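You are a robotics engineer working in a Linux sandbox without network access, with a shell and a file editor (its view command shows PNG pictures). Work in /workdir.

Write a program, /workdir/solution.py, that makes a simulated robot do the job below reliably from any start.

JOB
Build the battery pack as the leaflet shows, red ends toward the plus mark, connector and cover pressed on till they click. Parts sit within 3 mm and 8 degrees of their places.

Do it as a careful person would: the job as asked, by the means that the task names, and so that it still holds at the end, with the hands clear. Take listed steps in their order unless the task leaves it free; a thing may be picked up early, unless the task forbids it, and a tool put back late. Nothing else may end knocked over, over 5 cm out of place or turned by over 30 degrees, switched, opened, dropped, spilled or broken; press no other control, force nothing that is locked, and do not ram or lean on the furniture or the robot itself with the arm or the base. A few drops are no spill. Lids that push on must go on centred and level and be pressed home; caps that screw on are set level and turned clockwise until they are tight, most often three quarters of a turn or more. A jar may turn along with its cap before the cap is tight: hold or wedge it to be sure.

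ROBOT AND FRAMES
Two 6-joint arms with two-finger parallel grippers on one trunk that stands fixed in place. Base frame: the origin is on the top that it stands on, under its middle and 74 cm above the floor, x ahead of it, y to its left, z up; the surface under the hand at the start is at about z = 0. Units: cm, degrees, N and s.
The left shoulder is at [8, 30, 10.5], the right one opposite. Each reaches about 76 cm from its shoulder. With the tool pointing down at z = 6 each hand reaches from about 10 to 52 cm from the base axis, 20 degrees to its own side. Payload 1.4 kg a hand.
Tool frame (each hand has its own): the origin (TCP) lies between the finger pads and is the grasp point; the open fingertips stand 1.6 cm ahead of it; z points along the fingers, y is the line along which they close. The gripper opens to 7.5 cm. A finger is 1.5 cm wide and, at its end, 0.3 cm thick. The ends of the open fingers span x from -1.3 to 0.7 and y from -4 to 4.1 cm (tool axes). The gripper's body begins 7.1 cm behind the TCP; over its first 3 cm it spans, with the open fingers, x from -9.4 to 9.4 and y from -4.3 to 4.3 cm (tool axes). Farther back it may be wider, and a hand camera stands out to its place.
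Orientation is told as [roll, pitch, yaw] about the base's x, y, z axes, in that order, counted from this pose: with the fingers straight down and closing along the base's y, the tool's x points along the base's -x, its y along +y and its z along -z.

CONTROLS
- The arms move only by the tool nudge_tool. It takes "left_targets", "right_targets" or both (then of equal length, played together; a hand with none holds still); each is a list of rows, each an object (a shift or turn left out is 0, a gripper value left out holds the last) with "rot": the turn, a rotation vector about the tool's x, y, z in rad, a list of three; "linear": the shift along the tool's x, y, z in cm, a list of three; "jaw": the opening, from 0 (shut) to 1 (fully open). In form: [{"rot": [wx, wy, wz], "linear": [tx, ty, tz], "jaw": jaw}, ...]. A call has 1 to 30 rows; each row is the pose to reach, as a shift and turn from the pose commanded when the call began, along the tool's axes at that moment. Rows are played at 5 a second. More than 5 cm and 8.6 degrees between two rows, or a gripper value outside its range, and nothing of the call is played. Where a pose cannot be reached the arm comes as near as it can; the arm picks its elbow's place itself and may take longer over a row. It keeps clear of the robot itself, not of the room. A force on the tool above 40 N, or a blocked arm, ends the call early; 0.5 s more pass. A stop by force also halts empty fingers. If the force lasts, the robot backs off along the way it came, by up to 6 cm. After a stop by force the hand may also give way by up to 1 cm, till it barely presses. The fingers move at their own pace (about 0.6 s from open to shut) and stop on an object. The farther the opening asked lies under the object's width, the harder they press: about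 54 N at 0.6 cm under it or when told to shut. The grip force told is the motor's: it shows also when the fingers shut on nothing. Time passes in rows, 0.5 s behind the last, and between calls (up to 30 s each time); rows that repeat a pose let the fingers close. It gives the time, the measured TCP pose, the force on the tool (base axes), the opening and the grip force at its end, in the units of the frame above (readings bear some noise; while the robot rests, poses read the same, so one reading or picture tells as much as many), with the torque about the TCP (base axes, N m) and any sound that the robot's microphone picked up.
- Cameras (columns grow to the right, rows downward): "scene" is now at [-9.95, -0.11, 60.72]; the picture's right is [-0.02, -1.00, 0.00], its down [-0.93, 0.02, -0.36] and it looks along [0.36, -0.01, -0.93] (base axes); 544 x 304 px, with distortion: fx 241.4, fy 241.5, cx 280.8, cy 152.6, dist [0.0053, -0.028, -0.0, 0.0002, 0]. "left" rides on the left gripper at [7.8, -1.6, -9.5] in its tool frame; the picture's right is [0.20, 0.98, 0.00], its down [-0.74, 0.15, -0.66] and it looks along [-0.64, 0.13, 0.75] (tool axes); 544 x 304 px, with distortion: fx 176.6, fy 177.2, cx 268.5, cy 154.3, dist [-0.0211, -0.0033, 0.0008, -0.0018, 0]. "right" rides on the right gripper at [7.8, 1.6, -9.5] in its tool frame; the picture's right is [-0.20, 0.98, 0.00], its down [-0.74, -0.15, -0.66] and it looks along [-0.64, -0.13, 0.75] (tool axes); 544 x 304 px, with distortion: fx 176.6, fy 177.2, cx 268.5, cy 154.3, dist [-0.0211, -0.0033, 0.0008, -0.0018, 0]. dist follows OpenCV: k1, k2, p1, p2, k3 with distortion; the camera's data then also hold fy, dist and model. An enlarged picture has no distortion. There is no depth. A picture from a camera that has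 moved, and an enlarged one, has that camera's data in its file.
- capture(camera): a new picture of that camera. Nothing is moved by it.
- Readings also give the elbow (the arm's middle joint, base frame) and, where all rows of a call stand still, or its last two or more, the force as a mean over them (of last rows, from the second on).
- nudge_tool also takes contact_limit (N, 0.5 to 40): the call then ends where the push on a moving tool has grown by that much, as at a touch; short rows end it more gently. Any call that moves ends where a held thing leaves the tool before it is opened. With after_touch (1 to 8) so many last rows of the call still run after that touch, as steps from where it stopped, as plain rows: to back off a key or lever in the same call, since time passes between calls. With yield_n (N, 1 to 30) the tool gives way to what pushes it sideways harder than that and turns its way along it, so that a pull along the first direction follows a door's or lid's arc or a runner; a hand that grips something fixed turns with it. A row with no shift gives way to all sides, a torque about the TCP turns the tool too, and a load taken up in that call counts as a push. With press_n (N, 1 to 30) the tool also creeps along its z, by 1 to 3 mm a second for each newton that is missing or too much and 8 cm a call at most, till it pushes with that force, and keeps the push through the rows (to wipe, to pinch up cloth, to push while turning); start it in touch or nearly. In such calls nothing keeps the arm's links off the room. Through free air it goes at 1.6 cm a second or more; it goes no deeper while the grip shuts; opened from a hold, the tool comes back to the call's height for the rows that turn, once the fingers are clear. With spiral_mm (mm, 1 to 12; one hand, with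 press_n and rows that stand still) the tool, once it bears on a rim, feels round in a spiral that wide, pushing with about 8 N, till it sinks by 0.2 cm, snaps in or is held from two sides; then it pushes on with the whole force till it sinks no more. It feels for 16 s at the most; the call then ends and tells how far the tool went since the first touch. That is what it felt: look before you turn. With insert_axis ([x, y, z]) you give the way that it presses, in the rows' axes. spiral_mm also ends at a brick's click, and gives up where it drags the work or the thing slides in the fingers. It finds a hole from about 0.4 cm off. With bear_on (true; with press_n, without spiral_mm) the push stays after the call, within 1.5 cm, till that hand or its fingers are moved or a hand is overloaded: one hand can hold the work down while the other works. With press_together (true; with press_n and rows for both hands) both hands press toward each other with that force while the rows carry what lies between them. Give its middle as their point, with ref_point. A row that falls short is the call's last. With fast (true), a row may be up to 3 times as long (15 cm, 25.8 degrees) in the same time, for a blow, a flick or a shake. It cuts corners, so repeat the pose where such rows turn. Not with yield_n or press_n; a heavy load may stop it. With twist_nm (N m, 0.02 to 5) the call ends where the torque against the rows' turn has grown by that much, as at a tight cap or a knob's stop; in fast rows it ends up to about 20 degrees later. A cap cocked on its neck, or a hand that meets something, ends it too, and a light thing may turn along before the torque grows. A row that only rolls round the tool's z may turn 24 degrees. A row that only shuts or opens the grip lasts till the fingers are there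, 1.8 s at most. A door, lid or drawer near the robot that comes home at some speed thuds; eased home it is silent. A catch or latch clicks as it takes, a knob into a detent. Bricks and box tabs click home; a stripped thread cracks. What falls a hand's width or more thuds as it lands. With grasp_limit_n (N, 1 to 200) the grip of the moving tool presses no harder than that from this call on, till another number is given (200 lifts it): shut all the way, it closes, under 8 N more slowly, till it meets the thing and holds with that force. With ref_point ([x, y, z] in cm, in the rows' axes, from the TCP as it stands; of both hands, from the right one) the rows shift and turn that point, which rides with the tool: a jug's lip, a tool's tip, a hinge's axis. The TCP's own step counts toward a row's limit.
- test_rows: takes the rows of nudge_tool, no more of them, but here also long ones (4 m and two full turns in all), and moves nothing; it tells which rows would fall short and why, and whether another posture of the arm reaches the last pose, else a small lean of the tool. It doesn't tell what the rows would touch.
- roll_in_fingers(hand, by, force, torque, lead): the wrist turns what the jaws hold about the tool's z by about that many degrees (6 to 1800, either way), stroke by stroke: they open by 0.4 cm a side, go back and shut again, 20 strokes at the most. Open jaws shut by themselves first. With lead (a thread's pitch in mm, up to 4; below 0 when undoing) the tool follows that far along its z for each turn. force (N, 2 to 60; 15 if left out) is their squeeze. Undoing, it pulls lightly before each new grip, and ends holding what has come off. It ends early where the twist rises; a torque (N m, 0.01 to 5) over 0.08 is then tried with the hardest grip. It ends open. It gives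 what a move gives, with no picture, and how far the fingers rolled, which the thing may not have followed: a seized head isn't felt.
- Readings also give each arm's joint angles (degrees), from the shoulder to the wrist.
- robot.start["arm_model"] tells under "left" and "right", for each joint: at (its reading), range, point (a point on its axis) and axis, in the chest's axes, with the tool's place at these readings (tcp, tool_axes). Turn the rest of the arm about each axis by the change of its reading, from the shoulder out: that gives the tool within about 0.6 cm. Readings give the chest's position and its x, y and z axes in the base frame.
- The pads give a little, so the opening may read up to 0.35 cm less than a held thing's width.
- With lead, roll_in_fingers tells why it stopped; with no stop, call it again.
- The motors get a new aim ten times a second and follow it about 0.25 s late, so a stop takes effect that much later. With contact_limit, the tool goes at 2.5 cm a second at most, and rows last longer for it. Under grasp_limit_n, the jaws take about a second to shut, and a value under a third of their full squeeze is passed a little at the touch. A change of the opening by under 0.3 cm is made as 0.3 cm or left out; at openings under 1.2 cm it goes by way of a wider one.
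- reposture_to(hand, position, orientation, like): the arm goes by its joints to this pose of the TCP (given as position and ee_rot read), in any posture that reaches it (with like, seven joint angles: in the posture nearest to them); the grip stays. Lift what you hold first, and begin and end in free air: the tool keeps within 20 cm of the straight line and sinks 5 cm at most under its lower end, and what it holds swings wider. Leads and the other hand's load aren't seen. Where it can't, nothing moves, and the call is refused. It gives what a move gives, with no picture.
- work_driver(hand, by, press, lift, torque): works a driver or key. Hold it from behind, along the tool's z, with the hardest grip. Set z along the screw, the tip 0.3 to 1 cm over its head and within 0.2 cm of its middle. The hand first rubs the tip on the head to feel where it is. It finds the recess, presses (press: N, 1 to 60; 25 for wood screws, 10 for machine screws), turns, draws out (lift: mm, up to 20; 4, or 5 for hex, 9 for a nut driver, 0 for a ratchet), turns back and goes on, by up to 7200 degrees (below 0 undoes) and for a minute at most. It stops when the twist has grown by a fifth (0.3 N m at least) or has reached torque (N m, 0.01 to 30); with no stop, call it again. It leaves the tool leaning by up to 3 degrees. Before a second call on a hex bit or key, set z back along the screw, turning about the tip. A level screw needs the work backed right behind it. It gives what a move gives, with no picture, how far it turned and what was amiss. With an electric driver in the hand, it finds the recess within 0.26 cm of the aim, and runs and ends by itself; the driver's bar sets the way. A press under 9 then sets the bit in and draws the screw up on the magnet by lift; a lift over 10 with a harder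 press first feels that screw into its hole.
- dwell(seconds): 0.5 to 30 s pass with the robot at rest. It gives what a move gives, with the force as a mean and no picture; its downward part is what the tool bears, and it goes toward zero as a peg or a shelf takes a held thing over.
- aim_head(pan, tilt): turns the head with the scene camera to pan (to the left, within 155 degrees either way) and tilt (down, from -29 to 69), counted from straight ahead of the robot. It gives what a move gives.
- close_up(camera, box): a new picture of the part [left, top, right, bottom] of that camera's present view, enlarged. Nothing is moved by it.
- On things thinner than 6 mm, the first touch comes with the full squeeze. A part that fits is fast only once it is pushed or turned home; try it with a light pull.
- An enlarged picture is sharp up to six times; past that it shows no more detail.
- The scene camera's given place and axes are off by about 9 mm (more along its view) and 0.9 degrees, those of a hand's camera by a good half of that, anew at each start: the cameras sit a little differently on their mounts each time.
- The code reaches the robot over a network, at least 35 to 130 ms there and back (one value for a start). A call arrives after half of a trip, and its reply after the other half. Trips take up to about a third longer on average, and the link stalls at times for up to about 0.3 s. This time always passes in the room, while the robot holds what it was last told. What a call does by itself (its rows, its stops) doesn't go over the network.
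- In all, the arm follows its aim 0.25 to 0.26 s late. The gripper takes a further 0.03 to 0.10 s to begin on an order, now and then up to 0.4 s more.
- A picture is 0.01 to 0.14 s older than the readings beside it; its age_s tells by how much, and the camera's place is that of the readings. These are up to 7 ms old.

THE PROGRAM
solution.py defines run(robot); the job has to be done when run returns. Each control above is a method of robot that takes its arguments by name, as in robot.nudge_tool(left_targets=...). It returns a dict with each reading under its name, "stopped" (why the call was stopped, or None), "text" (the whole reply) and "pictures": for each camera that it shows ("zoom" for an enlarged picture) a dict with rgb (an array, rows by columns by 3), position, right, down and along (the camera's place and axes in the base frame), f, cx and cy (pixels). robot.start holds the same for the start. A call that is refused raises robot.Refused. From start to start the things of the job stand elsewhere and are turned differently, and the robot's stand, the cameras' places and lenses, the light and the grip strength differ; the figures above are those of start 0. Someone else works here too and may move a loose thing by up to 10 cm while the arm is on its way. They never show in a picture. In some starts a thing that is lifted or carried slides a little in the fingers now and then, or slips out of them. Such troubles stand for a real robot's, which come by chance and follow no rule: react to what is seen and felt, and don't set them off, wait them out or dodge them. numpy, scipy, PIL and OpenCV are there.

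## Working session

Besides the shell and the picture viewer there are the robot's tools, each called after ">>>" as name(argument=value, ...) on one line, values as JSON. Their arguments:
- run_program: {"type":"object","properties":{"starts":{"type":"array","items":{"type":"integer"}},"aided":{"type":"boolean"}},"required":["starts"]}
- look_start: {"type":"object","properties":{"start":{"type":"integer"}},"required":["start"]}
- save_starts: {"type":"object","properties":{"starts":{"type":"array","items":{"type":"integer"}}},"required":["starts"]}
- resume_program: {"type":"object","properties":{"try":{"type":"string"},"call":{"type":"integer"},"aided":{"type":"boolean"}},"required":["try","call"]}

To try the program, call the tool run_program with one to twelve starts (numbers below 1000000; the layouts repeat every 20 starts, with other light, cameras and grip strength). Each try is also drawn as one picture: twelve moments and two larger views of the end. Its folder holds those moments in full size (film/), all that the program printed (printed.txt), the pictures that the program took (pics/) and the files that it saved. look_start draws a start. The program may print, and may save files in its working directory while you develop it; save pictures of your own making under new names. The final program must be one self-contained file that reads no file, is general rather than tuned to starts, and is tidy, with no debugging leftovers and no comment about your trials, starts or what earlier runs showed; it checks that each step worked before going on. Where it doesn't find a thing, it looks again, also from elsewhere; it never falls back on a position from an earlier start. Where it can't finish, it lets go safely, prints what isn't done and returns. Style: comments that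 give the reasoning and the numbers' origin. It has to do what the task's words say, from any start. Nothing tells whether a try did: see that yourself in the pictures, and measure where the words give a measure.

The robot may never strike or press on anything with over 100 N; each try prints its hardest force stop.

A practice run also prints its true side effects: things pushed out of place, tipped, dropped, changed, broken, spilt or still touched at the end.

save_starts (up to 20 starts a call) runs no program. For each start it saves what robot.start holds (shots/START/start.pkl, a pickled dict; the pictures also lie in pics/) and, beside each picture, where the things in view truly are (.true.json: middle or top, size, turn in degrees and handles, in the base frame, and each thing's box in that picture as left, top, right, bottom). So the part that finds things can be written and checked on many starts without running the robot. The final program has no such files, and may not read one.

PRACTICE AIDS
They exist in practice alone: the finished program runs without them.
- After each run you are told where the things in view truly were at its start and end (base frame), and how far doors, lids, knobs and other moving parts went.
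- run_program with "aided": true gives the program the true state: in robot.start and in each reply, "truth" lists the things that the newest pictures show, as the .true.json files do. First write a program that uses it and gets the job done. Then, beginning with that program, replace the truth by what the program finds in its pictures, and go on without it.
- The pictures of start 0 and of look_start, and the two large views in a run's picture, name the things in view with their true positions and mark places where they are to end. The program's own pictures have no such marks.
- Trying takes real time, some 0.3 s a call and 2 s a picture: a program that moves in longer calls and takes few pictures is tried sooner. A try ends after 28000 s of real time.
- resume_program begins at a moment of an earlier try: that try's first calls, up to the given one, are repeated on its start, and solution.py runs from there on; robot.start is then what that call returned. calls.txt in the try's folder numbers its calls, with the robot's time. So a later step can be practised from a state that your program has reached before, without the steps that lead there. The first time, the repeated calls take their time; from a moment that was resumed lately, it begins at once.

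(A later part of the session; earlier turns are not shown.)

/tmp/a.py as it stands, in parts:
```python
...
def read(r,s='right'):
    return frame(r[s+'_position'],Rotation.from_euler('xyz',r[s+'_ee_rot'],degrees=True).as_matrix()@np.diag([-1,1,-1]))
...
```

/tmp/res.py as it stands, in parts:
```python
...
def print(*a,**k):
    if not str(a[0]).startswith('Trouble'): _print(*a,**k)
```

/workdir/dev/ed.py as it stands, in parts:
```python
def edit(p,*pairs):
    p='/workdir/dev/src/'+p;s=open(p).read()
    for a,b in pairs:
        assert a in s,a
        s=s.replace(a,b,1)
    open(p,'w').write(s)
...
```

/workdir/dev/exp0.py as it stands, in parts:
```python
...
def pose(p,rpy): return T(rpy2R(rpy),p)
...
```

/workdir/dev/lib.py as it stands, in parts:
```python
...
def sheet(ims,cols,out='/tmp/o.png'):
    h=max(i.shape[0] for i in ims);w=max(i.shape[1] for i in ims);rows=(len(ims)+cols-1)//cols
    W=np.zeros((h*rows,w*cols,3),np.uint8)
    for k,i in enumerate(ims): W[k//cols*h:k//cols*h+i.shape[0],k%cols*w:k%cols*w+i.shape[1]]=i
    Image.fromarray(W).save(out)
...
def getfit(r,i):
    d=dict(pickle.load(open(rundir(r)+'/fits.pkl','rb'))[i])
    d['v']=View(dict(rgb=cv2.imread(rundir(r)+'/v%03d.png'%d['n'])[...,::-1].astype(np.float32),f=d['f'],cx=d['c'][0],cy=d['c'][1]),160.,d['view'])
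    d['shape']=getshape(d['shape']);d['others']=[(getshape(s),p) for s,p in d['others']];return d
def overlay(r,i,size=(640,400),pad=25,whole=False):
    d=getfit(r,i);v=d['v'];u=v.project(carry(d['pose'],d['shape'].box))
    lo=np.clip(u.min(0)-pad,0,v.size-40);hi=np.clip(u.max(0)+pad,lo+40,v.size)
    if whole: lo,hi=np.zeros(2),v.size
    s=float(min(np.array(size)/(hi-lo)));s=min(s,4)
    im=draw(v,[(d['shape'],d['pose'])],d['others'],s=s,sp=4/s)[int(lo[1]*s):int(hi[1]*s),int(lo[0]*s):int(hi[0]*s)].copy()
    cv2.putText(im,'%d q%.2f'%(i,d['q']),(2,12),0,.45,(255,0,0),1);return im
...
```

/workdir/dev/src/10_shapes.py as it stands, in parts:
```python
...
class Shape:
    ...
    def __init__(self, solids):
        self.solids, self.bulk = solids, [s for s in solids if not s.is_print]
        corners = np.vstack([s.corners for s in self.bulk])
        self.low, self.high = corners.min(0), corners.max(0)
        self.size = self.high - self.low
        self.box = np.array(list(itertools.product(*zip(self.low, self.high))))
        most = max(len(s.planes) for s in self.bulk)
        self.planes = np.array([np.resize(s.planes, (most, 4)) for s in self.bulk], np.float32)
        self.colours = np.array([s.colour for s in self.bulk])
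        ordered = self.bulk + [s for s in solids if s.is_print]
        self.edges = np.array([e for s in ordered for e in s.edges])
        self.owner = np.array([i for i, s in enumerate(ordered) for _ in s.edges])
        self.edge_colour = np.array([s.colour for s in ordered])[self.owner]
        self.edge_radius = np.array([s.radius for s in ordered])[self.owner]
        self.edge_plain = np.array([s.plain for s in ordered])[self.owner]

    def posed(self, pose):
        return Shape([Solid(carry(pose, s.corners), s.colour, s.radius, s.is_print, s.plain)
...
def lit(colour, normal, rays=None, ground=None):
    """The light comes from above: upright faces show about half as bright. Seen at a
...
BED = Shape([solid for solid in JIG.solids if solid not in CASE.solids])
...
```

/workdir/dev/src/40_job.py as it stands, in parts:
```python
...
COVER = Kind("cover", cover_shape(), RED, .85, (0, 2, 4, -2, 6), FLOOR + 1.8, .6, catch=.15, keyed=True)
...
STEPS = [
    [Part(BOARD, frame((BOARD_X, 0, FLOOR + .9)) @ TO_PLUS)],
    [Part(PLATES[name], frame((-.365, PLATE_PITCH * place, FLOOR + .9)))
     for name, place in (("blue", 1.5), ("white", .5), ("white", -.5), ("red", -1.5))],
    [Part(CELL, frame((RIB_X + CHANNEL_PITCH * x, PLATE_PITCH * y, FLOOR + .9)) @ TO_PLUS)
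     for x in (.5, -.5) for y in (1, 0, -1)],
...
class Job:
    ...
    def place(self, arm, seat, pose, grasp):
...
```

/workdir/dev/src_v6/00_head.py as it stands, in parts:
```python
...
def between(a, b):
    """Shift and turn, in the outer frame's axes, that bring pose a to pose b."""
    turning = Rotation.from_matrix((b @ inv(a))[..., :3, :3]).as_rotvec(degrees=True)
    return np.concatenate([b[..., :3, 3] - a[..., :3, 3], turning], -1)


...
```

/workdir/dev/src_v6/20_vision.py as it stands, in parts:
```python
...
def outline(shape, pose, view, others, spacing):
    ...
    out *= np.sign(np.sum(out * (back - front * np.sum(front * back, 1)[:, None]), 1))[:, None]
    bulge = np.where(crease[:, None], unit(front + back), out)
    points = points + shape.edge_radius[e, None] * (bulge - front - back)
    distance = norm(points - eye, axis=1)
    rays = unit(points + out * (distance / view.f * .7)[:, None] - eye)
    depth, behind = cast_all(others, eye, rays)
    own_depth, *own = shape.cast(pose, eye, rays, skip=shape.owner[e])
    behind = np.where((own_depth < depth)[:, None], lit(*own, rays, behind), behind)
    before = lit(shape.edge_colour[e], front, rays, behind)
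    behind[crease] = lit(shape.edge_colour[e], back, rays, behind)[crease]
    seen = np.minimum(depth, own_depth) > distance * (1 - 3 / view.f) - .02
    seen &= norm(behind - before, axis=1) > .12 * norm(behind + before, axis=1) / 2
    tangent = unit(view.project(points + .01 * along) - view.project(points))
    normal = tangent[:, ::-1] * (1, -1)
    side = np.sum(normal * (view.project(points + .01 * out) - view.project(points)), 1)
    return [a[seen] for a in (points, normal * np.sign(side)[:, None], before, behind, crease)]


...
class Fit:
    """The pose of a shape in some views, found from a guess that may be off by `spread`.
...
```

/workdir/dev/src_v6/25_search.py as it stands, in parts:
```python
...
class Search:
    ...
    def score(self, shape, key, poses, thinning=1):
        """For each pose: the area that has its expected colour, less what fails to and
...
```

```bash
cd /workdir; cat > /tmp/c.py <<'E'
exec(open('/workdir/dev/lib.py').read())
r='053_start3000'
sheet([overlay(r,i,whole=True,size=(640,360)) for i in (309,313,314,329)],2)
E
OMP_NUM_THREADS=1 python3 /tmp/c.py
```

```text
(no output)
```

View /tmp/o.png

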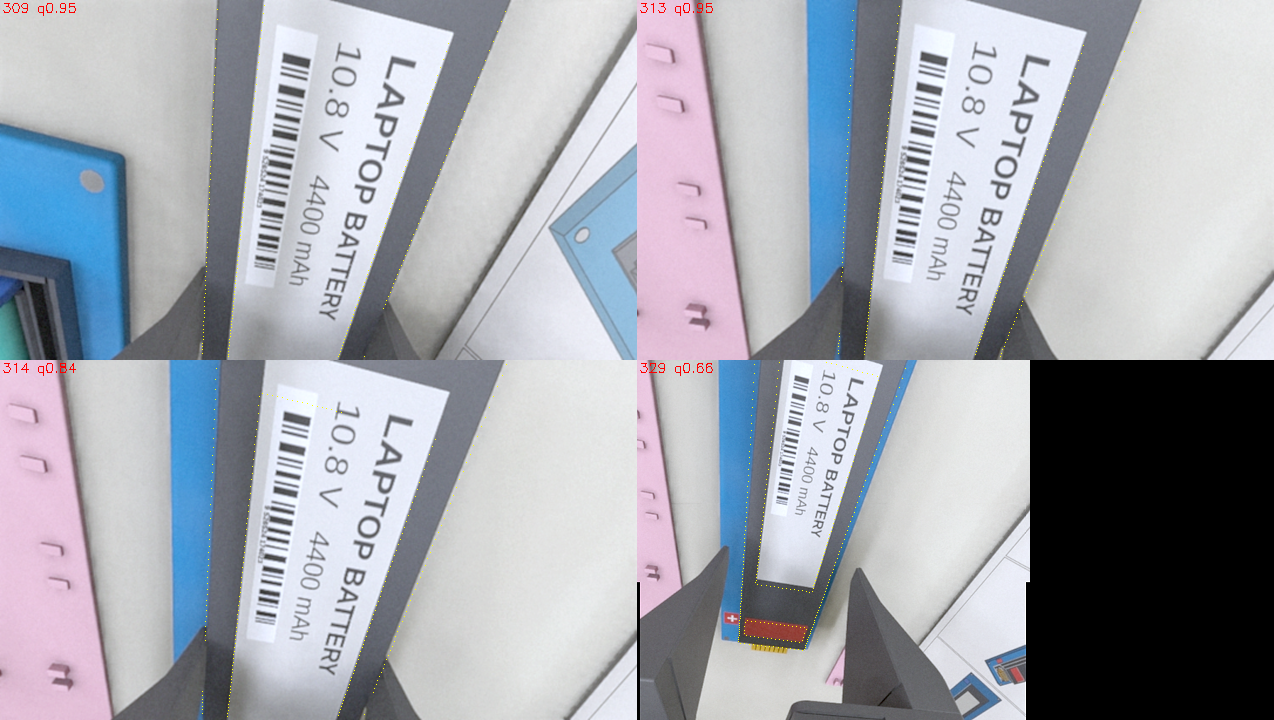

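```bash
cd /workdir; cat > /tmp/c.py <<'E'
exec(open('/workdir/dev/lib.py').read())
r='053_start3000'
d=getfit(r,314)
_s=Fit.solve
def s(self,lever,place,score,reach,search):
    e=np.abs(lever[:,0])>3
    print('reach',reach,len(lever),e.sum(),'lever',np.abs(lever[~e,0]).max().round(2),lever[e,0].mean().round(1),'best place',place[e,0].round(1),score[e,0].round(1))
    _s(self,lever,place,score,reach,search);print('  ->',self.step,self.quality)
Fit.solve=s
Fit(d['shape'],d['guess'],[d['v']],d['others'],d['spread'],*d['a'],**d['k'])
E
OMP_NUM_THREADS=1 python3 /tmp/c.py; for r in runs/04[89]_start* runs/05*_start*; do sed -n '/place .* cover/,$p' $r/notes.txt | grep -E "load q" | head -1 | sed 's/.*load q//; s/[][]//g' | awk '{printf "%s/%s ", $1, $2}'; done; echo; cat runs/04[89]_start*/notes.txt runs/05*_start*/notes.txt | grep "seated cover" | sed 's/.*cover//; s/[][]//g' | awk '{printf "%s ", $2}'
```

```text
reach 10 142 0 lever 0.14 nan best place [] []
  -> [ 0.422 -0.013 -0.006 -0.002 -0.03   0.062 -0.048] 0.9366197183098591
reach 4 164 0 lever 0.18 nan best place [] []
  -> [ 0.725 -0.016 -0.01  -0.005 -0.061  0.062 -0.046] 0.9390243902439024
reach 2.5 195 28 lever 0.19 -46.6 best place [ -8359.3  -3536.5  -1866.     551.4   1663.7     -2.7     -2.6     -0.   -5163.6   -776.4   1840.1     -6.4      2.1      2.1      2.1      2.1     -3.4     -4.9
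  -1801.1   -915.9  -3779.6  -9561.   -9158.4 -14938.2     -3.      -3.3     -1.6     -5.2] [0.  0.  0.  0.  0.  0.  0.  0.3 0.  0.  0.  0.  1.  1.  1.  1.  1.  0.  0.  0.  0.  0.  0.  0.  0.  0.  0.  0. ]
  -> [ 0.679 -0.015 -0.009 -0.004 -0.056  0.07  -0.047] 0.8358974358974359
0.96/0. 0.66/0. 0.93/0. 0.96/0. 0.96/-0. 0.96/0. 0.96/-0. 0.97/-0. 0.93/0. 0.94/0. 0.91/-0.01 0.67/0. 0.89/0. 0.65/0. 0.92/0. 0.97/0. 0.98/0. 0.86/0.01 0.93/0. 0.96/0. 0.93/-0.01 0.94/0. 0.68/-0. 0.95/0. 0.96/0. 0.92/0. 0.93/-0. 0.96/-0. 0.95/-0. 0.93/0. 0.94/0. 0.95/-0.06 0.92/-0. 0.94/-0. 0.67/0. 0.75/0.01 0.85/-0.01 0.93/-0. 0.93/0.01 0.88/-0. 0.96/0. 0.64/0. 0.96/-0. 0.98/-0. 0.67/-0.04 0.94/0. 0.95/0. 0.95/0. 0.90/-0.01 0.88/-0.02 0.95/-0. 0.97/0. 0.94/0. 0.75/0. 0.96/0. 0.93/0. 0.98/-0. 0.96/0. 0.95/0. 0.94/0. 0.84/0.68 0.84/0. 0.96/0. 0.98/0. 0.78/0. 0.67/0.01 0.97/0. 0.92/0.01 0.94/0. 0.66/0. 0.95/0. 0.87/-0.02 
n347 -0.12 n358 -0.08 n303 -0.14 n356 -0.08 n322 -0.18 n356 -0.08 n393 -0.12 n389 -0.11 n312 -0.09 n388 -0.14 n293 -0.16 n351 -0.04 n391 -0.06 n381 -0.06 n374 -0.11 n381 -0.11 n347 -0.17 n372 -0.06 n344 -0.11 n351 -0.11 n341 -0.12 n340 -0.12 n323 0.01 n348 -0.12 n356 -0.09 n314 -0.05 n337 -0.17 n328 -0.15 n399 -0.12 n379 -0.07 n363 -0.1 n329 -0.17 n350 -0.09 n337 -0.13 n358 -0.11 n333 0.04 n331 -0.13 n341 -0.08 n360 -0.09 n383 -0.15 n301 -0.07 n349 -0.16 n370 -0.14 n405 -0.08 n354 -0.06 n350 -0.07 n346 -0.14 n354 -0.12 n389 -0.1 n374 -0.06 n326 -0.13 n384 -0.11 n382 -0.11 n307 -0.12 n359 -0.11 n346 -0.06 n377 -0.11 n388 -0.11 n347 -0.15 n323 -0.13 n373 0.74 n367 0.08 n371 -0.15 n304 -0.12 n357 -0.12 n340 -0.06 n363 -0.09 n363 -0.07 n342 -0.16 n335 -0.13 n389 -0.08 n347 -0.05 n383 -0.08 /tmp/c.py:7: RuntimeWarning: Mean of empty slice.
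  print('reach',reach,len(lever),e.sum(),'lever',np.abs(lever[~e,0]).max().round(2),lever[e,0].mean().round(1),'best place',place[e,0].round(1),score[e,0].round(1))
numpy/_core/_methods.py:144: RuntimeWarning: invalid value encountered in scalar divide
  ret = ret.dtype.type(ret / rcount)
```

```bash
cd /workdir; python3 - <<'E'
exec(open('/workdir/dev/ed.py').read())
edit('10_shapes.py',("""        self.edge_plain = np.array([s.plain for s in ordered])[self.owner]
""","""        self.edge_plain = np.array([s.plain for s in ordered])[self.owner]
        self.edge_print = self.owner >= len(self.bulk)
"""))
edit('20_vision.py',("""    before = lit(shape.edge_colour[e], front, rays, behind)
""","""    shown = np.where(shape.edge_print[e, None], pose[:3, 2], front)     # a print has no sides
    before = lit(shape.edge_colour[e], shown, rays, behind)
"""))
E
cat > /tmp/c.py <<'E'
exec(open('/workdir/dev/lib.py').read())
r='053_start3000'
def re_(i,shape=None,extra=[]):
    d=getfit(r,i);f=Fit(shape or d['shape'],d['guess'],[d['v']],d['others']+extra,d['spread'],*d['a'],**d['k'])
    print(i,d['by'],'old',round(d['q'],2),between(d['guess'],d['pose']),'new',round(f.quality,2),between(d['guess'],f.pose))
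for i in (309,313,314,329): re_(i)
for i in (332,335,354,376,379): re_(i,BED,[(COVER.shape,STEPS[4][0].pose)])
E
OMP_NUM_THREADS=1 python3 /tmp/c.py; cat runs/04[89]_start*/notes.txt runs/05*_start*/notes.txt | grep " last " | sed -E 's/.* last (.*) q([0-9.]+) .*/\1:\2/' | python3 -c "
import sys,collections
D=collections.defaultdict(list)
for l in sys.stdin: k,v=l.strip().split(':');D[k].append(float(v))
for k,v in D.items(): print(k,len(v),sorted(v)[:14])"
```

```text
309 <genexpr> old 0.95 [ 0.029  0.003 -0.    -0.01   0.002  0.19 ] new 0.95 [ 0.022  0.12   0.001 -0.01   0.002  0.188]
313 <genexpr> old 0.95 [-0.032 -0.028 -0.005 -0.111  0.016 -0.03 ] new 0.96 [-0.032  0.155 -0.005 -0.101  0.014 -0.029]
314 <genexpr> old 0.84 [-0.014 -0.679 -0.009 -0.056  0.004  0.07 ] new 0.97 [-0.018  0.153 -0.01  -0.055  0.005  0.063]
329 looks_seated old 0.66 [0.039 0.74  0.633 0.363 0.008 0.148] new 0.5 [ 0.015  0.149  0.635  2.326  0.016 -0.258]
332 fitted old 0.36 [-0.373 -0.141  0.067 -0.087  0.2   -0.816] new 0.51 [-0.373 -0.21   0.008 -0.117  0.18  -0.811]
335 fitted old 0.97 [ 0.225  0.197 -0.099  0.186 -0.105  0.218] new 0.99 [ 0.225  0.193 -0.099  0.185 -0.097  0.218]
354 fitted old 0.36 [-0.549 -0.101  0.058 -0.231  0.421  0.296] new 0.51 [-0.552 -0.098  0.061 -0.229  0.404  0.303]
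376 fitted old 0.32 [-0.334 -0.156  0.175  0.754 -0.076 -0.72 ] new 0.12 [-0.287 -0.155  0.103  0.323 -0.002 -1.033]
379 fitted old 0.06 [-0.511 -0.057  0.03  -0.005  0.5   -0.174] new 0.09 [-0.453 -0.074  0.02  -0.009  0.438 -0.223]
board 82 [0.47, 0.5, 0.5, 0.52, 0.52, 0.55, 0.55, 0.56, 0.56, 0.56, 0.57, 0.57, 0.57, 0.57]
blue plate 74 [0.38, 0.39, 0.4, 0.41, 0.41, 0.41, 0.44, 0.45, 0.46, 0.48, 0.48, 0.49, 0.51, 0.52]
white plate 145 [0.36, 0.37, 0.42, 0.43, 0.43, 0.44, 0.46, 0.46, 0.47, 0.48, 0.48, 0.49, 0.49, 0.52]
red plate 72 [0.51, 0.52, 0.52, 0.54, 0.54, 0.54, 0.55, 0.55, 0.56, 0.56, 0.56, 0.57, 0.57, 0.57]
cell 445 [0.38, 0.4, 0.49, 0.5, 0.5, 0.51, 0.51, 0.51, 0.52, 0.52, 0.52, 0.52, 0.53, 0.53]
connector 80 [0.06, 0.44, 0.71, 0.72, 0.73, 0.73, 0.74, 0.74, 0.75, 0.75, 0.75, 0.78, 0.78, 0.78]
cover 78 [0.18, 0.68, 0.73, 0.75, 0.76, 0.78, 0.92, 0.93, 0.93, 0.93, 0.95, 0.96, 0.97, 0.97]
```

```bash
cd /workdir && ls && wc -l dev/src/* && cat mk.sh
```

```text
__pycache__
dev
mk.sh
mont.py
notes.txt
pics
res.sh
runs
shots
solution.py
start0
    86 dev/src/00_head.py
   259 dev/src/10_shapes.py
   237 dev/src/20_vision.py
   182 dev/src/25_search.py
   303 dev/src/30_arm.py
   953 dev/src/40_job.py
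  2020 total
#!/bin/bash
cd /workdir; if [ "$1" = final ]; then cat dev/src/*.py | sed '/^ *note(/d' > solution.py; else cat dev/src/*.py dev/hooks.py $@ > solution.py; fi; python3 -m py_compile solution.py
cd /tmp; OMP_NUM_THREADS=1 python3 - <<'E'
import pickle,runpy
g=runpy.run_path('/workdir/solution.py')
if 'note' in g: g['note']('x'); g['print']('ok') if 'print' in g else 0
import builtins,dis,types
def names(c):
    for i in dis.get_instructions(c):
        if i.opname=='LOAD_GLOBAL': yield i.argval
    for k in c.co_consts:
        if isinstance(k,types.CodeType): yield from names(k)
bad={n for n in names(compile(open('/workdir/solution.py').read(),'s','exec')) if n not in g and not hasattr(builtins,n)}
if bad: print('UNDEFINED',bad)
E
```

```bash
cd /workdir && cat dev/src/40_job.py
```

```text
# ------------------------------------------------------------------------------- parts

SAFE = 4.6          # what travels stays this high; the pack reaches to 3.3
AMPLE = 2.2         # opened so much wider than a part, the fingers clear the lugs that hold it
TROUBLES = 20       # so many, and the job is given up
# Where a part is tried, along and across its seat; the lead-ins catch 0.12 to each side.
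TAPS = [(0, 0), (0, 0), (-.14, 0), (.14, 0), (0, .16), (0, -.16), (-.28, 0), (.28, 0),
        (-.14, .16), (.14, -.16), (-.14, -.16), (.14, .16)]
# A small sinking circle helps a part down the lead-ins; the soft arm follows only part of it.
WIGGLE = [(.4 * np.cos(a) * (i < 8), .4 * np.sin(a) * (i < 8), -.06 * i)
          for i, a in enumerate(np.arange(9) * np.pi / 4)]
HALF_TURN, TOPPLE, BACK = turn(180 * Z), turn(90 * X), frame(-7 * Z)


class Kind:
    """A sort of part: how to know it, hold it and set it in.

    depth: how far the fingertips reach down its sides. slides: places for them along it,
    toward the camera, the best first. entry: the height that its foot has to clear.
    proud: felt to stay higher than this over its seat, it has caught on a wall.
    room: how much wider than the part the fingers may open at the seat. catch: how high
    its catch, if it has one, holds it over its seat till it is pressed.
    """

    def __init__(self, name, shape, key, depth, slides, entry, proud, room=.8, catch=0, keyed=False):
        self.name, self.shape, self.key, self.entry, self.proud = name, shape, key, entry, proud
        self.release, self.catch = shape.size[1] + room, catch
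        self.turns = np.array([HERE] if keyed else [HERE, HALF_TURN])
        self.width, self.halo = shape.size[1], Shape([centred(shape.size + .4, WHITE)])
        holds = [(yaw, slide, .5 * rank) for yaw in (0, 180) for rank, slide in enumerate(slides)]
        if shape.size[0] < 5:       # a short part can be shifted about by its ends, too
            holds += [(90, 0, 1), (-90, 0, 1)]
        grasps, costs = [], []
        for (yaw, slide, cost), lean in itertools.product(holds, (0, 8, -8, 16, -16, 25, -25, 34, -34)):
            # Leaning about the closing line gains reach; the tip's lower corner keeps its depth.
            height = shape.high[2] - depth + np.ptp(TIP_X) / 2 * abs(np.sin(np.radians(lean)))
            grasps.append(turn(yaw * Z) @ frame((slide, 0, height), np.diag([1, -1, -1]))
                          @ turn(lean * Y) @ frame(-TIP_MIDDLE))
            costs.append(cost + (lean / 14) ** 2)
        self.grasps, self.costs = np.array(grasps), np.array(costs)
        self.endwise = np.abs(self.grasps[:, 0, 1]) > .5
        self.upright, self.forms = self, [self]
        if shape.size[2] > 2 * self.width:
            # A thin part topples when it falls. Flat, it is a kind of its own, and is held by
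            # an end to leave room for the other hand.
            end = shape.size[0] / 2 - .6
            flat = Kind(name, shape.posed(TOPPLE), key, self.width - .05, (end, -end), entry, proud)
            flat.upright = self
            self.forms.append(flat)

    def span(self, grasp):
        """The part's size between the fingers."""
        return np.abs(grasp[:3, 1]) @ self.shape.size

    def opening(self, grasp, wider=AMPLE):
        return min(self.span(grasp) + wider, WIDE)

    def raised(self, poses, height=SAFE):
        """The poses with the part's foot at a height."""
        foot = carry(poses, self.shape.box)[..., 2].min(-1)
        return shifted(poses, np.maximum(height - foot, 0)[..., None] * Z)


class Part:
    def __init__(self, kind, pose):
        self.kind, self.pose = kind, pose
        self.home = pose            # where it last stood free


BOARD = Kind("board", board_shape(), GREEN, .72, (0, 2.4, -2.4, 4.5, -4.5), RIM, .5)
PLATES = {name: Kind(f"{name} plate", plate_shape(colour), colour, .72, (0, .6, -.6), RIM, .5)
          for name, colour in (("blue", BLUE), ("white", WHITE), ("red", RED))}
CELL = Kind("cell", cell_shape(), TEAL, 1.22, (0, .8, -.8), FLOOR + 1.8, .85, room=.35, keyed=True)
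CONNECTOR = Kind("connector", connector_shape(), YELLOW, .7, (0, .5, -.5), SOCKET_RIM, .4, catch=.15)
COVER = Kind("cover", cover_shape(), RED, .85, (0, 2, 4, -2, 6), FLOOR + 1.8, .6, catch=.15, keyed=True)

# The leaflet's steps, each with its parts and their seats. The plus mark is at -y.
TO_PLUS = turn(-90 * Z)
STEPS = [
    [Part(BOARD, frame((BOARD_X, 0, FLOOR + .9)) @ TO_PLUS)],
    [Part(PLATES[name], frame((-.365, PLATE_PITCH * place, FLOOR + .9)))
     for name, place in (("blue", 1.5), ("white", .5), ("white", -.5), ("red", -1.5))],
    [Part(CELL, frame((RIB_X + CHANNEL_PITCH * x, PLATE_PITCH * y, FLOOR + .9)) @ TO_PLUS)
     for x in (.5, -.5) for y in (1, 0, -1)],
    [Part(CONNECTOR, frame((0, SOCKET_Y, FLOOR + .8)))],
    [Part(COVER, frame((0, 0, RIM + .6)) @ TO_PLUS)],
]


def things(parts):
    return [(part.kind.shape, part.pose) for part in parts]


def clearance(group, points, far=3.):
    """The least room between a set of points (or each of several sets) and a group of things."""
    return np.min([shape.clearance(pose, points, far).min(-1) for shape, pose in group], 0)


def surest(fits):
    return max(fits, key=lambda fit: fit.quality)


def around(shape, pose, margin):
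    return carry(pose, shape.box + margin * np.sign(shape.box))


# --------------------------------------------------------------------------------- job

class Job:
    def __init__(self, robot):
        self.rig = Rig(robot)
        self.open = [seat for step in STEPS for seat in step]
        self.loose, self.built = [], []
        self.unchecked = None       # seat, arm and hand pose of a part just set in
        self.pads, self.leaflets = [], []
        self.clearings = None       # the bare table round each point of TABLE_GRID
        self.busy = None
        self.head_mount = None      # from the head camera's read pose to its true one
        self.failures = []          # arms and hand poses that have gone wrong
        self.stray = None           # a part that may lie anyhow near its pose
        self.phantoms = []          # parts that a close look didn't find where they seemed to be

    def others(self, *but):
        """Everything on the table that is known."""
        return [(JIG, HERE), *self.pads, *things(p for p in self.loose + self.built if p not in but)]

    @property
    def tall(self):
        return [*self.leaflets, (ROBOT, self.rig.base)]

    # -- looking

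    def find_jig(self, view):
        """Fixes the frame on the jig, and learns the head camera's mount from it."""
        search, told = Search(view, [TABLE_TOP]), view.pose
        search.hide([arm.limbs for arm in self.rig.arms])
        found = search.find(JIG, JIG_BLUE, lambda p: norm(p, axis=1) < 75)
        if not found or found[0][1] < .6:
            raise Trouble("the jig isn't to be seen")
        fit = Fit(JIG, found[0][0], [view], [], (.7, .7, 1, .03, .03, 1.5), reaches=(14, 6, 2.5))
        # The camera's own place is the less sure one: the jig stands on the table.
        sight = fit.pose[:3, 3] - view.eye
        self.rig.base = inv(shifted(fit.pose, -sight * fit.pose[2, 3] / sight[2]))
        view.pose = inv(fit.pose) @ told
        self.head_mount = inv(self.rig.base @ told) @ view.pose
        self.pads, self.leaflets = list(search.pads()), list(search.leaflets())

    def survey(self):
        """Looks over the table with the head's camera."""
        self.park()
        self.rig.call("aim_head", pan=0, tilt=60)
        view = self.rig.look("scene", zoom=2.85)
        if self.head_mount is None:
            self.find_jig(view)
        else:
            view.pose = view.pose @ self.head_mount
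        self.loose = []
        self.clearings = self.collect(view, [arm.limbs for arm in self.rig.arms]).clearings(TABLE_GRID)

    def fit_loose(self, kind, guess, view, others, doubt=1):
        """Fits a part that rests on its foot; the long cover may lie aslant on a mat's edge."""
        spread = (.3, .3, .3, .03, 1.5, 2) if kind is COVER else (.2, .2, .003, .03, .2, 3)
        reach = max(doubt * view.f / norm(guess[:3, 3] - view.eye) / 2, 5)
        return Fit(kind.shape, guess, [view], others, np.multiply(spread, (doubt, doubt, 1, 1, 1, 1)),
                   guess, (reach, max(reach / 3, 4), 2.5))

    def identify(self, search, kind, region, others):
        """Fits of a kind in a view, the surest first. Their merit is the share of colour
        times the share of edges that fit."""
        found = []
        # Shade can hide a white plate's end, so plates are also tried farther along.
        slides = (0, 1, -1, 2, -2) if kind.key == WHITE else (0,)
        for pose, share in search.find(kind.shape, kind.key, region)[:9]:
            fit = surest(self.fit_loose(kind, guess, search.view, others)
                         for guess in pose @ frame(np.outer(slides, X)))
            found.append((share * fit.quality, fit))
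        note("   identify", kind.name, [(round(float(m), 2), *p.pose[:2, 3].round(1).tolist()) for m, p in found])
        return sorted(found, key=lambda f: -f[0])

    def collect(self, view, hidden):
        """Adds the parts that are still wanted and that a view shows."""
        search = Search(view, [TABLE_TOP, *self.pads])
        search.hide([*hidden, (JIG, HERE), *self.tall, *things(self.built)])
        # Large parts first: their red and white is then not taken for a plate's.
        for kind in (COVER, CELL, BOARD, CONNECTOR, *PLATES.values()):
            search.hide([(p.kind.halo, p.pose) for p in self.loose])
            count = sum(seat.kind is kind for seat in self.open) - len(self.known(kind))
            if count > 0:
                found = self.identify(search, kind, self.near_work, self.others())
                self.loose += [Part(kind, fit.pose) for merit, fit in found
                               if self.credible(kind, fit.pose, merit)][:count]
        return search

    def credible(self, kind, pose, merit):
        """Even in shade a part shows half its colour and half its edges. More is asked where
        a close look has found nothing before, and nothing can stand inside the jig."""
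        doubts = sum(p.kind is kind and norm(between(p.pose, pose)[:3]) < 3 for p in self.phantoms)
        outside = JIG.clearance(HERE, carry(pose, kind.shape.box)).min() > -.3
        return outside and merit > .24 + .1 * doubts

    def look_round(self, arm):
        self.collect(arm.look(zoom=1.9), [arm.fingers, self.rig.partner(arm).limbs])

    def known(self, kind):
        return [part for part in self.loose if part.kind is kind]

    def taken(self, kind, pose, but=None):
        """Whether another part of the kind is known to be at a pose."""
        return any(part.kind is kind and norm(between(part.pose, pose)[:3]) < 1.3
                   for part in self.loose + self.built if part is not but)

    def comb(self, kind):
        """Looks for a part with the hands' cameras, from all round each arm's foot."""
        for arm, swing in itertools.product(self.rig.arms, (130, 90, 50, 10, -30)):
            self.park(but=arm)
            self.swing(arm, np.r_[swing, DRAWN_IN[1], 0])
            self.look_round(arm)
            if self.known(kind):
                return
        missed = [part for part in self.phantoms if part.kind is kind]
        raise Trouble(f"no {kind.name} is to be seen", *missed[-1:])

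    def near_work(self, points):
        return (norm(points, axis=1) < 46) & (carry(inv(self.rig.base), points)[:, 0] > -8)

    def calibrate(self, arm):
        """Finds where the hand's camera sits, from the fingers in its picture."""
        for gap, spread, reaches in ((7., (.4, .4, .3, .5, .5, .5), (40, 16, 6, 3)),
                                     (1.5, (.1, .1, .05, .1, .1, .1), (8, 3))):
            arm.set_gap(gap)
            shape, hand = arm.fingers
            view = arm.look(carry(hand, np.array(list(itertools.product(
                (-3, 1.5), (-gap / 2 - 2, gap / 2 + 2), (-3, 2.5))))), 2.3)
            fit = Fit(shape, hand, [view], self.others(), spread, frame(hand[:3, 3]), reaches)
            if fit.quality < .3:
                raise Trouble("the fingers aren't to be made out")
            arm.mount = inv(fit.pose) @ view.pose

    def anchor(self, arm, view):
        """Corrects a hand camera's view by the jig in it; gives the hand's true pose."""
        shape, sway, others = JIG, np.repeat((.3, 1), 3), self.others()[1:]
        if self.open[0].kind is COVER:
            # The cover's edges look like the case's, and the strip left to see tells little.
            shape, sway, others = BED, .4 * sway, [(CASE, HERE), *others]

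        def fitted(doubt, reaches):
            hand = view.pose @ inv(arm.mount)
            held = [(arm.load.kind.shape, hand @ arm.grip)] if arm.load else []
            return Fit(shape, HERE, [view], [(arm.fingers[0], hand), *held, *others],
                       doubt * sway, frame(hand[:3, 3]), reaches)

        fit = fitted(1, (16, 6, 3))
        if fit.quality < .55:       # the case's many parallel edges can be taken for each other
            fit = surest([fit, fitted(2, (32, 12, 6, 3))])
        view.pose = inv(fit.pose) @ view.pose
        fit = fitted(.2, (2.5,))
        view.pose = inv(fit.pose) @ view.pose
        if fit.quality < .25:
            raise Trouble("the jig isn't to be made out")
        return view.pose @ inv(arm.mount)

    def sight_jig(self, arm, view):
        arm.learn(self.anchor(arm, view))

    def touch_jig(self, arm):
        """Pictures tell the fingers' distance from the camera to 3 mm only. A look while
        they stand on the case's floor tells it better."""
        poses = np.array([seat.pose for seat in STEPS[2]])
        cost = self.efforts(arm, CELL, CELL.grasps, poses, []) + CELL.costs
        place, grasp = np.unravel_index(cost.argmin(), cost.shape)
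        hand = poses[place] @ CELL.grasps[grasp]
        self.travel(arm, shifted(hand, 3 * Z), 0)
        self.sight_jig(arm, self.look_at_tips(arm))
        arm.trim(shifted(hand, .8 * Z), .1)
        arm.shift(-2.4 * Z, longest=(.4, 8))
        view = self.look_at_tips(arm)
        hand = self.anchor(arm, view)
        tip = min(carry(hand, hand_points(0)[0]), key=lambda point: point[2])
        ray = tip - view.eye
        note("   touch", round(tip[2] - FLOOR, 2))
        if abs(tip[2] - FLOOR) < .6:
            arm.move_origin(ray / ray[2] * (FLOOR - tip[2]) @ hand[:3, :3])
        arm.relax()
        self.rise(arm)

    def meet_jig(self, arm):
        """An arm's first looks at the jig, from three postures, teach it its errors."""
        stands = np.array([frame((x, y, 10)) @ turn(yaw * Z) @ turn((180 + lean) * Y)
                           for x, y, yaw, lean in itertools.product(
                               (-12, -4, 0), (-9, 0, 9), range(-90, 91, 30), (0, -15, -30))])
        cameras = stands @ arm.mount
< truncated lines 294-659 >
...rt's middle; true once its catch is heard. Through a grip the
        bending wrist would prise it up again, and on a single point it would tip; so the
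        fingertips stand on it, a little apart."""
        arm, hand = self.poise(part, .4 * part.kind.width)
        for _ in range(16):
            # Catches take at 24 N at the most; the robot stops itself at 40 N.
            if self.rig.latched or arm.reading("wrist_force")[2] > 30:
                break
            drift = np.clip(between(hand, arm.hand)[:3], -.2, .2) * (1, 1, 0)
            arm.shift(-.7 * Z - drift, longest=(.25, 8))
            note("   press", between(hand, arm.hand), arm.reading("wrist_force"))
        arm.relax()
        self.rise(arm)
        return self.rig.latched

    def place(self, arm, seat, pose, grasp):
        part = arm.load
        self.rig.latched = False
        self.work_in(arm, pose)
        arm.set_gap(part.kind.release)
        part.pose, arm.load = pose, None
        self.built.append(part)
        self.unchecked = seat, arm, pose @ grasp

    def check(self, seat, arm, hand):
        """Makes sure of the part that was set in last. If it doesn't sit, it is taken out."""
        part, kind = self.built[-1], seat.kind
        # A picture tells heights poorly, so touch has the last word.
        seated = self.looks_seated(arm, part, hand) or self.feels_seated(part)
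        if seated and (not kind.catch or self.press_home(part)):
            self.open.remove(seat)
            self.unchecked = None
            return
        self.unchecked, self.stray = None, self.built.pop()
        if looker := self.locate(part):
            self.fetch(looker, part)
        raise Trouble(f"the {kind.name} doesn't sit in its seat")

    def set_down(self, arm, pose):
        """Stands the held part on the table and lets it go."""
        part = arm.load
        self.travel(arm, part.kind.raised(pose) @ inv(arm.grip))
        arm.trim(shifted(pose, .7 * Z) @ inv(arm.grip), .2)
        arm.shift(-1.6 * Z, longest=(.25, 8))
        arm.relax()
        arm.set_gap(part.kind.opening(inv(arm.grip)))
        part.pose, arm.load = pose, None
        self.loose.append(part)
        self.rise(arm)

    def free_hands(self):
        """Gets the hands up and empty, whatever has gone wrong."""
        for arm in self.rig.arms:
            self.rise(arm)
            if arm.load:
                places = np.array([*self.clear_places(arm.load), arm.load.home])
                cost = self.efforts(arm, arm.load.kind, inv(arm.grip)[None], places, self.others())
                cost[-1] = 10
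                self.set_down(arm, places[cost.argmin()])

    # -- getting back what has fallen

    def look_twice(self, place):
        """An arm, and its searches of two views of a place, from 4.5 cm to either side. Where
        the place is hard to reach they are taken from nearer the jig's front."""
        ways = np.array(list(itertools.product(range(0, 180, 30), (0, 5, 10))))
        spots = (*place[:2, 3], SAFE + 1.2) + ways[:, 1:] * unit((-10, 0, 0) - place[:3, 3] * (1, 1, 0))
        yaws = np.degrees(np.arctan2(place[1, 0], place[0, 0])) + ways[:, :1]
        pairs = (frame(spots) @ turn(yaws * Z))[:, None] @ frame(np.outer((-4.5, 4.5), Y))
        cost = np.array([self.efforts(arm, CELL, CELL.grasps, np.vstack(pairs), [], WIDE)
                         .reshape(len(pairs), 2, -1).sum(1) + CELL.costs + (arm is not self.busy)
                         + 3 * np.sin(np.radians(ways[:, :1])) + ways[:, 1:] for arm in self.rig.arms])
        a, pair, grasp = np.unravel_index(cost.argmin(), cost.shape)
        arm, searches = self.rig.arms[a], []
        for hand in pairs[pair] @ CELL.grasps[grasp]:
            self.travel(arm, hand, WIDE)
            view = arm.look(zoom=1.9)
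            if JIG.clearance(HERE, place[None, :3, 3], 9) < 6:
                self.sight_jig(arm, view)
            searches.append(Search(view, []))
            searches[-1].hide([arm.fingers, *self.tall, *[(p.kind.halo, p.pose) for p in self.loose]])
        return arm, searches

    def may_rest(self, kind, pose):
        """Whether a part could lie so: the right way up for its kind, on something and in nothing."""
        others = [TABLE_TOP, *self.others()]
        skins = np.vstack([carry(at, shape.skin[0]) for shape, at in others])
        gap = min(clearance(others, carry(pose, kind.shape.skin[0])),
                  clearance([(kind.shape, pose)], skins))
        return pose[2, 2] > .6 and -.55 < gap < .7 and not self.taken(kind, pose)

    def guesses(self, part, first, second):
        """Kinds and rough poses for a stray part: in a seat, or within 13 cm of where it was
        lost, on the table, the jig, the case or the cells."""
        def near(points):
            return norm((points - part.pose[:3, 3])[..., :2], axis=-1) < 13

        yield from ((seat.kind, seat.pose) for seat in self.open
                    if seat.kind is part.kind.upright and near(seat.pose[:3, 3]))
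        for kind, level in itertools.product(part.kind.upright.forms, (.01, FLOOR, RIM, FLOOR + 1.8)):
            first.supports = [(Shape([centred((400, 400, level), TABLE)]), frame(level / 2 * Z))]
            found = [pose for pose, _ in first.find(kind.shape, kind.key, near)]
            for pose in [pose for pose in found if not self.taken(kind, pose)][:2]:
                pose = first.climb(kind.shape, kind.key, pose, second)[-1]
                if kind is CELL:        # it is round, so any side may count as its top
                    pose = pose @ turn(np.degrees(np.arctan2(-pose[2, 1], pose[2, 2])) * X)
                yield from ((kind, pose), (kind, pose @ HALF_TURN))

    def locate(self, part):
        """Finds how a stray part lies; gives the arm that has seen it, if any."""
        self.loose = [other for other in self.loose if other is not part]
        for _ in range(2):
            arm, searches = self.look_twice(part.pose)
            found = [(0, None, None)]
            for kind, guess in self.guesses(part, *searches):
                fit = Fit(kind.shape, guess, [search.view for search in searches], self.others(),
                          (.2, .15, .2, .1 if kind is CELL else 5, 2, 2), guess)
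                if self.may_rest(kind, fit.pose):
                    shares = [s.score(kind.shape, kind.key, fit.pose[None])[1] for s in searches]
                    found.append((np.mean(shares) * fit.quality, kind, fit.pose))
            note("   located", [(round(float(m), 2), f is f.upright, *p[:3, 3].round(1).tolist()) for m, f, p in sorted(found[1:], key=lambda f: -f[0])[:4]])
            merit, kind, pose = max(found, key=lambda f: f[0])
            if merit < .2:
                self.phantoms.append(part)
                return None
            before, part.kind, part.pose = part.pose, kind, pose
            if norm(between(before, pose)[:2]) < 4:     # else it is looked at from nearer
                break
        return arm

    def fetch(self, looker, part):
        """Takes a part up however it lies, and turns it upright. It may lie among other things,
        so the fingers open only a little wider than it is."""
        kind, wider = part.kind, (1.2, .5)
        cost = np.array([[self.efforts(arm, kind, kind.grasps, part.pose[None], self.others(), w)[0]
                          + kind.costs + 2 * (arm is not looker) - w for w in wider]
                         for arm in self.rig.arms])
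        if np.isinf(cost.min()):
            raise Trouble(f"no grasp reaches the {kind.name}")
        a, w, g = np.unravel_index(cost.argmin(), cost.shape)
        arm, grasp = self.rig.arms[a], kind.grasps[g]
        note("   fetch", arm.side, wider[w], grasp[:3, 3], grasp[:3, 2], cost.min().round(1), part.pose[:3, 3], part.pose[:3, 2])
        self.failures.append((arm, part.pose @ grasp))
        over = kind.shape.high[2] - carry(grasp, TIP * Z)[2] + .7
        hover = part.pose @ frame(over * Z)
        self.travel(arm, kind.raised(hover) @ grasp, kind.opening(grasp, wider[w]))
        arm.trim(hover @ grasp, .07)
        # A flat part has to be taken right at the ground, so the fingers go on till they bear.
        arm.shift(-(over + .5 * (kind is not kind.upright)) * part.pose[:3, 2], longest=(.4, 8))
        arm.relax()
        self.take_hold(arm, part)
        self.rise(arm)
        self.sight_load(arm, self.look_at_tips(arm, kind), first=True)
        if kind is not kind.upright:
            self.hand_over(arm)
        self.stray = None

    def meeting(self, giver, taker):
        """Where two hands can both hold a toppled part, each leaning by 45 degrees to its own
        side: the pose of the part as an upright one, and both grasps on it."""
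        kind = giver.load.kind.upright
        poses = np.array([self.rig.base @ frame((x, 0, z)) @ turn(yaw * Z) @ turn(roll * X)
                          for x, z, yaw, roll in itertools.product(
                              (24, 32), (12, 17), range(0, 360, 30), (-45, 45))])

        def costs(arm, grasps):
            return sum(self.efforts(arm, kind, grasps @ step, poses, []) for step in (HERE, BACK))

        taking, plans = costs(taker, kind.grasps) + kind.costs, []
        for held in inv(giver.grip @ giver.load.kind.turns @ TOPPLE):
            cost = taking + costs(giver, held[None])
            for g, grasp in enumerate(kind.grasps):
                fingers, body = (carry(grasp, points) for points in hand_points(kind.opening(grasp)))
                cost[:, g] += (12 * max(.8 - giver.fingers[0].clearance(held, fingers).min(), 0)
                               + max(6 - cdist(body, carry(held, hand_points(0)[1])).min(), 0))
            p, g = np.unravel_index(cost.argmin(), cost.shape)
            plans.append((cost.min(), poses[p], held, kind.grasps[g]))
        cost, *plan = min(plans, key=lambda plan: plan[0])
        note("   hand over", cost.round(1), (inv(self.rig.base) @ plan[0])[:3, 3], plan[0][:3, 0], plan[1][:3, 3], plan[1][:3, 0], plan[2][:3, 3], plan[2][:3, 0])
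        if cost > 15:
            raise Trouble(f"the hands can't pass the {kind.name} between them")
        return plan

    def hand_over(self, giver):
        """Stands a toppled part up by passing it to the other hand, at right angles to the first."""
        taker = self.rig.partner(giver)
        lying, (pose, held, grasp) = giver.load, self.meeting(giver, taker)
        part, views = Part(lying.kind.upright, pose), []
        # Each hand comes and goes along its own fingers.
        self.travel(giver, pose @ held @ BACK)
        self.swing(taker, taker.solve((pose @ grasp @ BACK)[None])[1][0], part.kind.opening(grasp))
        try:
            giver.trim(pose @ held, .2)
            for aside in (-2.5, 2.5):
                taker.trim(pose @ grasp @ frame((0, aside, -3.5)), .5)
                views.append(taker.look(around(part.kind.shape, pose, 1.5), 2.))
            fit = Fit(part.kind.shape, giver.hand @ inv(held), views, [giver.fingers, *self.others()],
                      np.repeat((.4, 3), 3), reaches=(28, 10, 4, 2.5))
            if fit.quality < .3:
                raise Trouble(f"the {part.kind.name} isn't to be made out in the other hand")
            part.pose, part.home = fit.pose, lying.home
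            for short in (2, 0):
                taker.trim(fit.pose @ grasp @ frame(-short * Z), .1)
            self.take_hold(taker, part)
            giver.load = None
            giver.set_gap(giver.gap + 1.2)
        finally:
            for arm in sorted((giver, taker), key=lambda arm: arm.load is not None):
                arm.play([arm.commanded @ BACK])

    def retrieve(self):
        """Sees to a stray part. It may have fallen into a seat, or stand well where it is."""
        part = self.stray
        if arm := self.locate(part):
            kind, corners = part.kind, carry(part.pose, part.kind.shape.box)
            seats = [(seat, pose) for seat in self.open for pose in seat.pose @ kind.turns
                     if seat.kind is kind
                     and np.all(np.abs(between(pose, part.pose)) < (.35, .35, .45, 8, 8, 8))]
            if seats:
                seat, part.pose = seats[0]
                self.built.append(part)
                self.unchecked = seat, *self.handiest(part)
            # A thin part's roll is hard to tell from above, and the pads right up to 30 degrees.
            elif (kind is not kind.upright or np.any(np.abs(part.pose[2, :2]) > (.14, .5))
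                  or corners[:, 2].min() > .9 or JIG.clearance(HERE, corners).min() < 1):
                self.fetch(arm, part)
        self.stray = None

    # -- the whole job

    def advance(self):
        """Brings one more part to its seat, or nearer to it."""
        seats = next(seats for step in STEPS if (seats := [seat for seat in step if seat in self.open]))
        kind = seats[0].kind
        if not self.known(kind):
            self.comb(kind)
        # A hand pose counts as a failure till it has proved good, so another is tried next.
        for _ in range(3):
            arm, part, grasp, seat, pose = self.plan(seats)
            self.failures.append((arm, part.pose @ grasp))
            self.pick(arm, part, grasp)
            if arm.load:
                break
        else:
            raise Trouble(f"the {kind.name} keeps turning up elsewhere")
        self.failures[-1] = arm, pose @ grasp
        if seat:
            self.place(arm, seat, pose, grasp)
        else:
            self.set_down(arm, pose)
        self.failures.pop()

    def build(self):
        """After any trouble the hands are freed and the table is looked over anew."""
        for _ in range(TROUBLES):
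            try:
                self.free_hands()
                if self.stray:
                    self.retrieve()
                    self.free_hands()
                self.survey()
                for arm in self.rig.arms:
                    if not arm.met_jig:
                        self.meet_jig(arm)
                while self.open:
                    if not self.unchecked:
                        self.advance()
                    if self.unchecked:
                        self.check(*self.unchecked)
                return
            except self.rig.mishaps as mishap:
                note("TROUBLE", mishap)
                print(f"Trouble: {mishap}.")
                self.stray = getattr(mishap, "stray", None) or self.stray

    def withdraw(self):
        """Lets go of what is still held and takes the hands clear."""
        for _ in range(3):
            with contextlib.suppress(*self.rig.mishaps):
                self.free_hands()
                self.park()
                return
        print("Not done: the hands aren't clear.")


def run(robot):
    job = Job(robot)
    try:
        job.build()
    finally:
        job.withdraw()
    if job.open:
        print("Not done:", ", ".join(seat.kind.name for seat in job.open))
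    else:
        print("The pack is built.")
```

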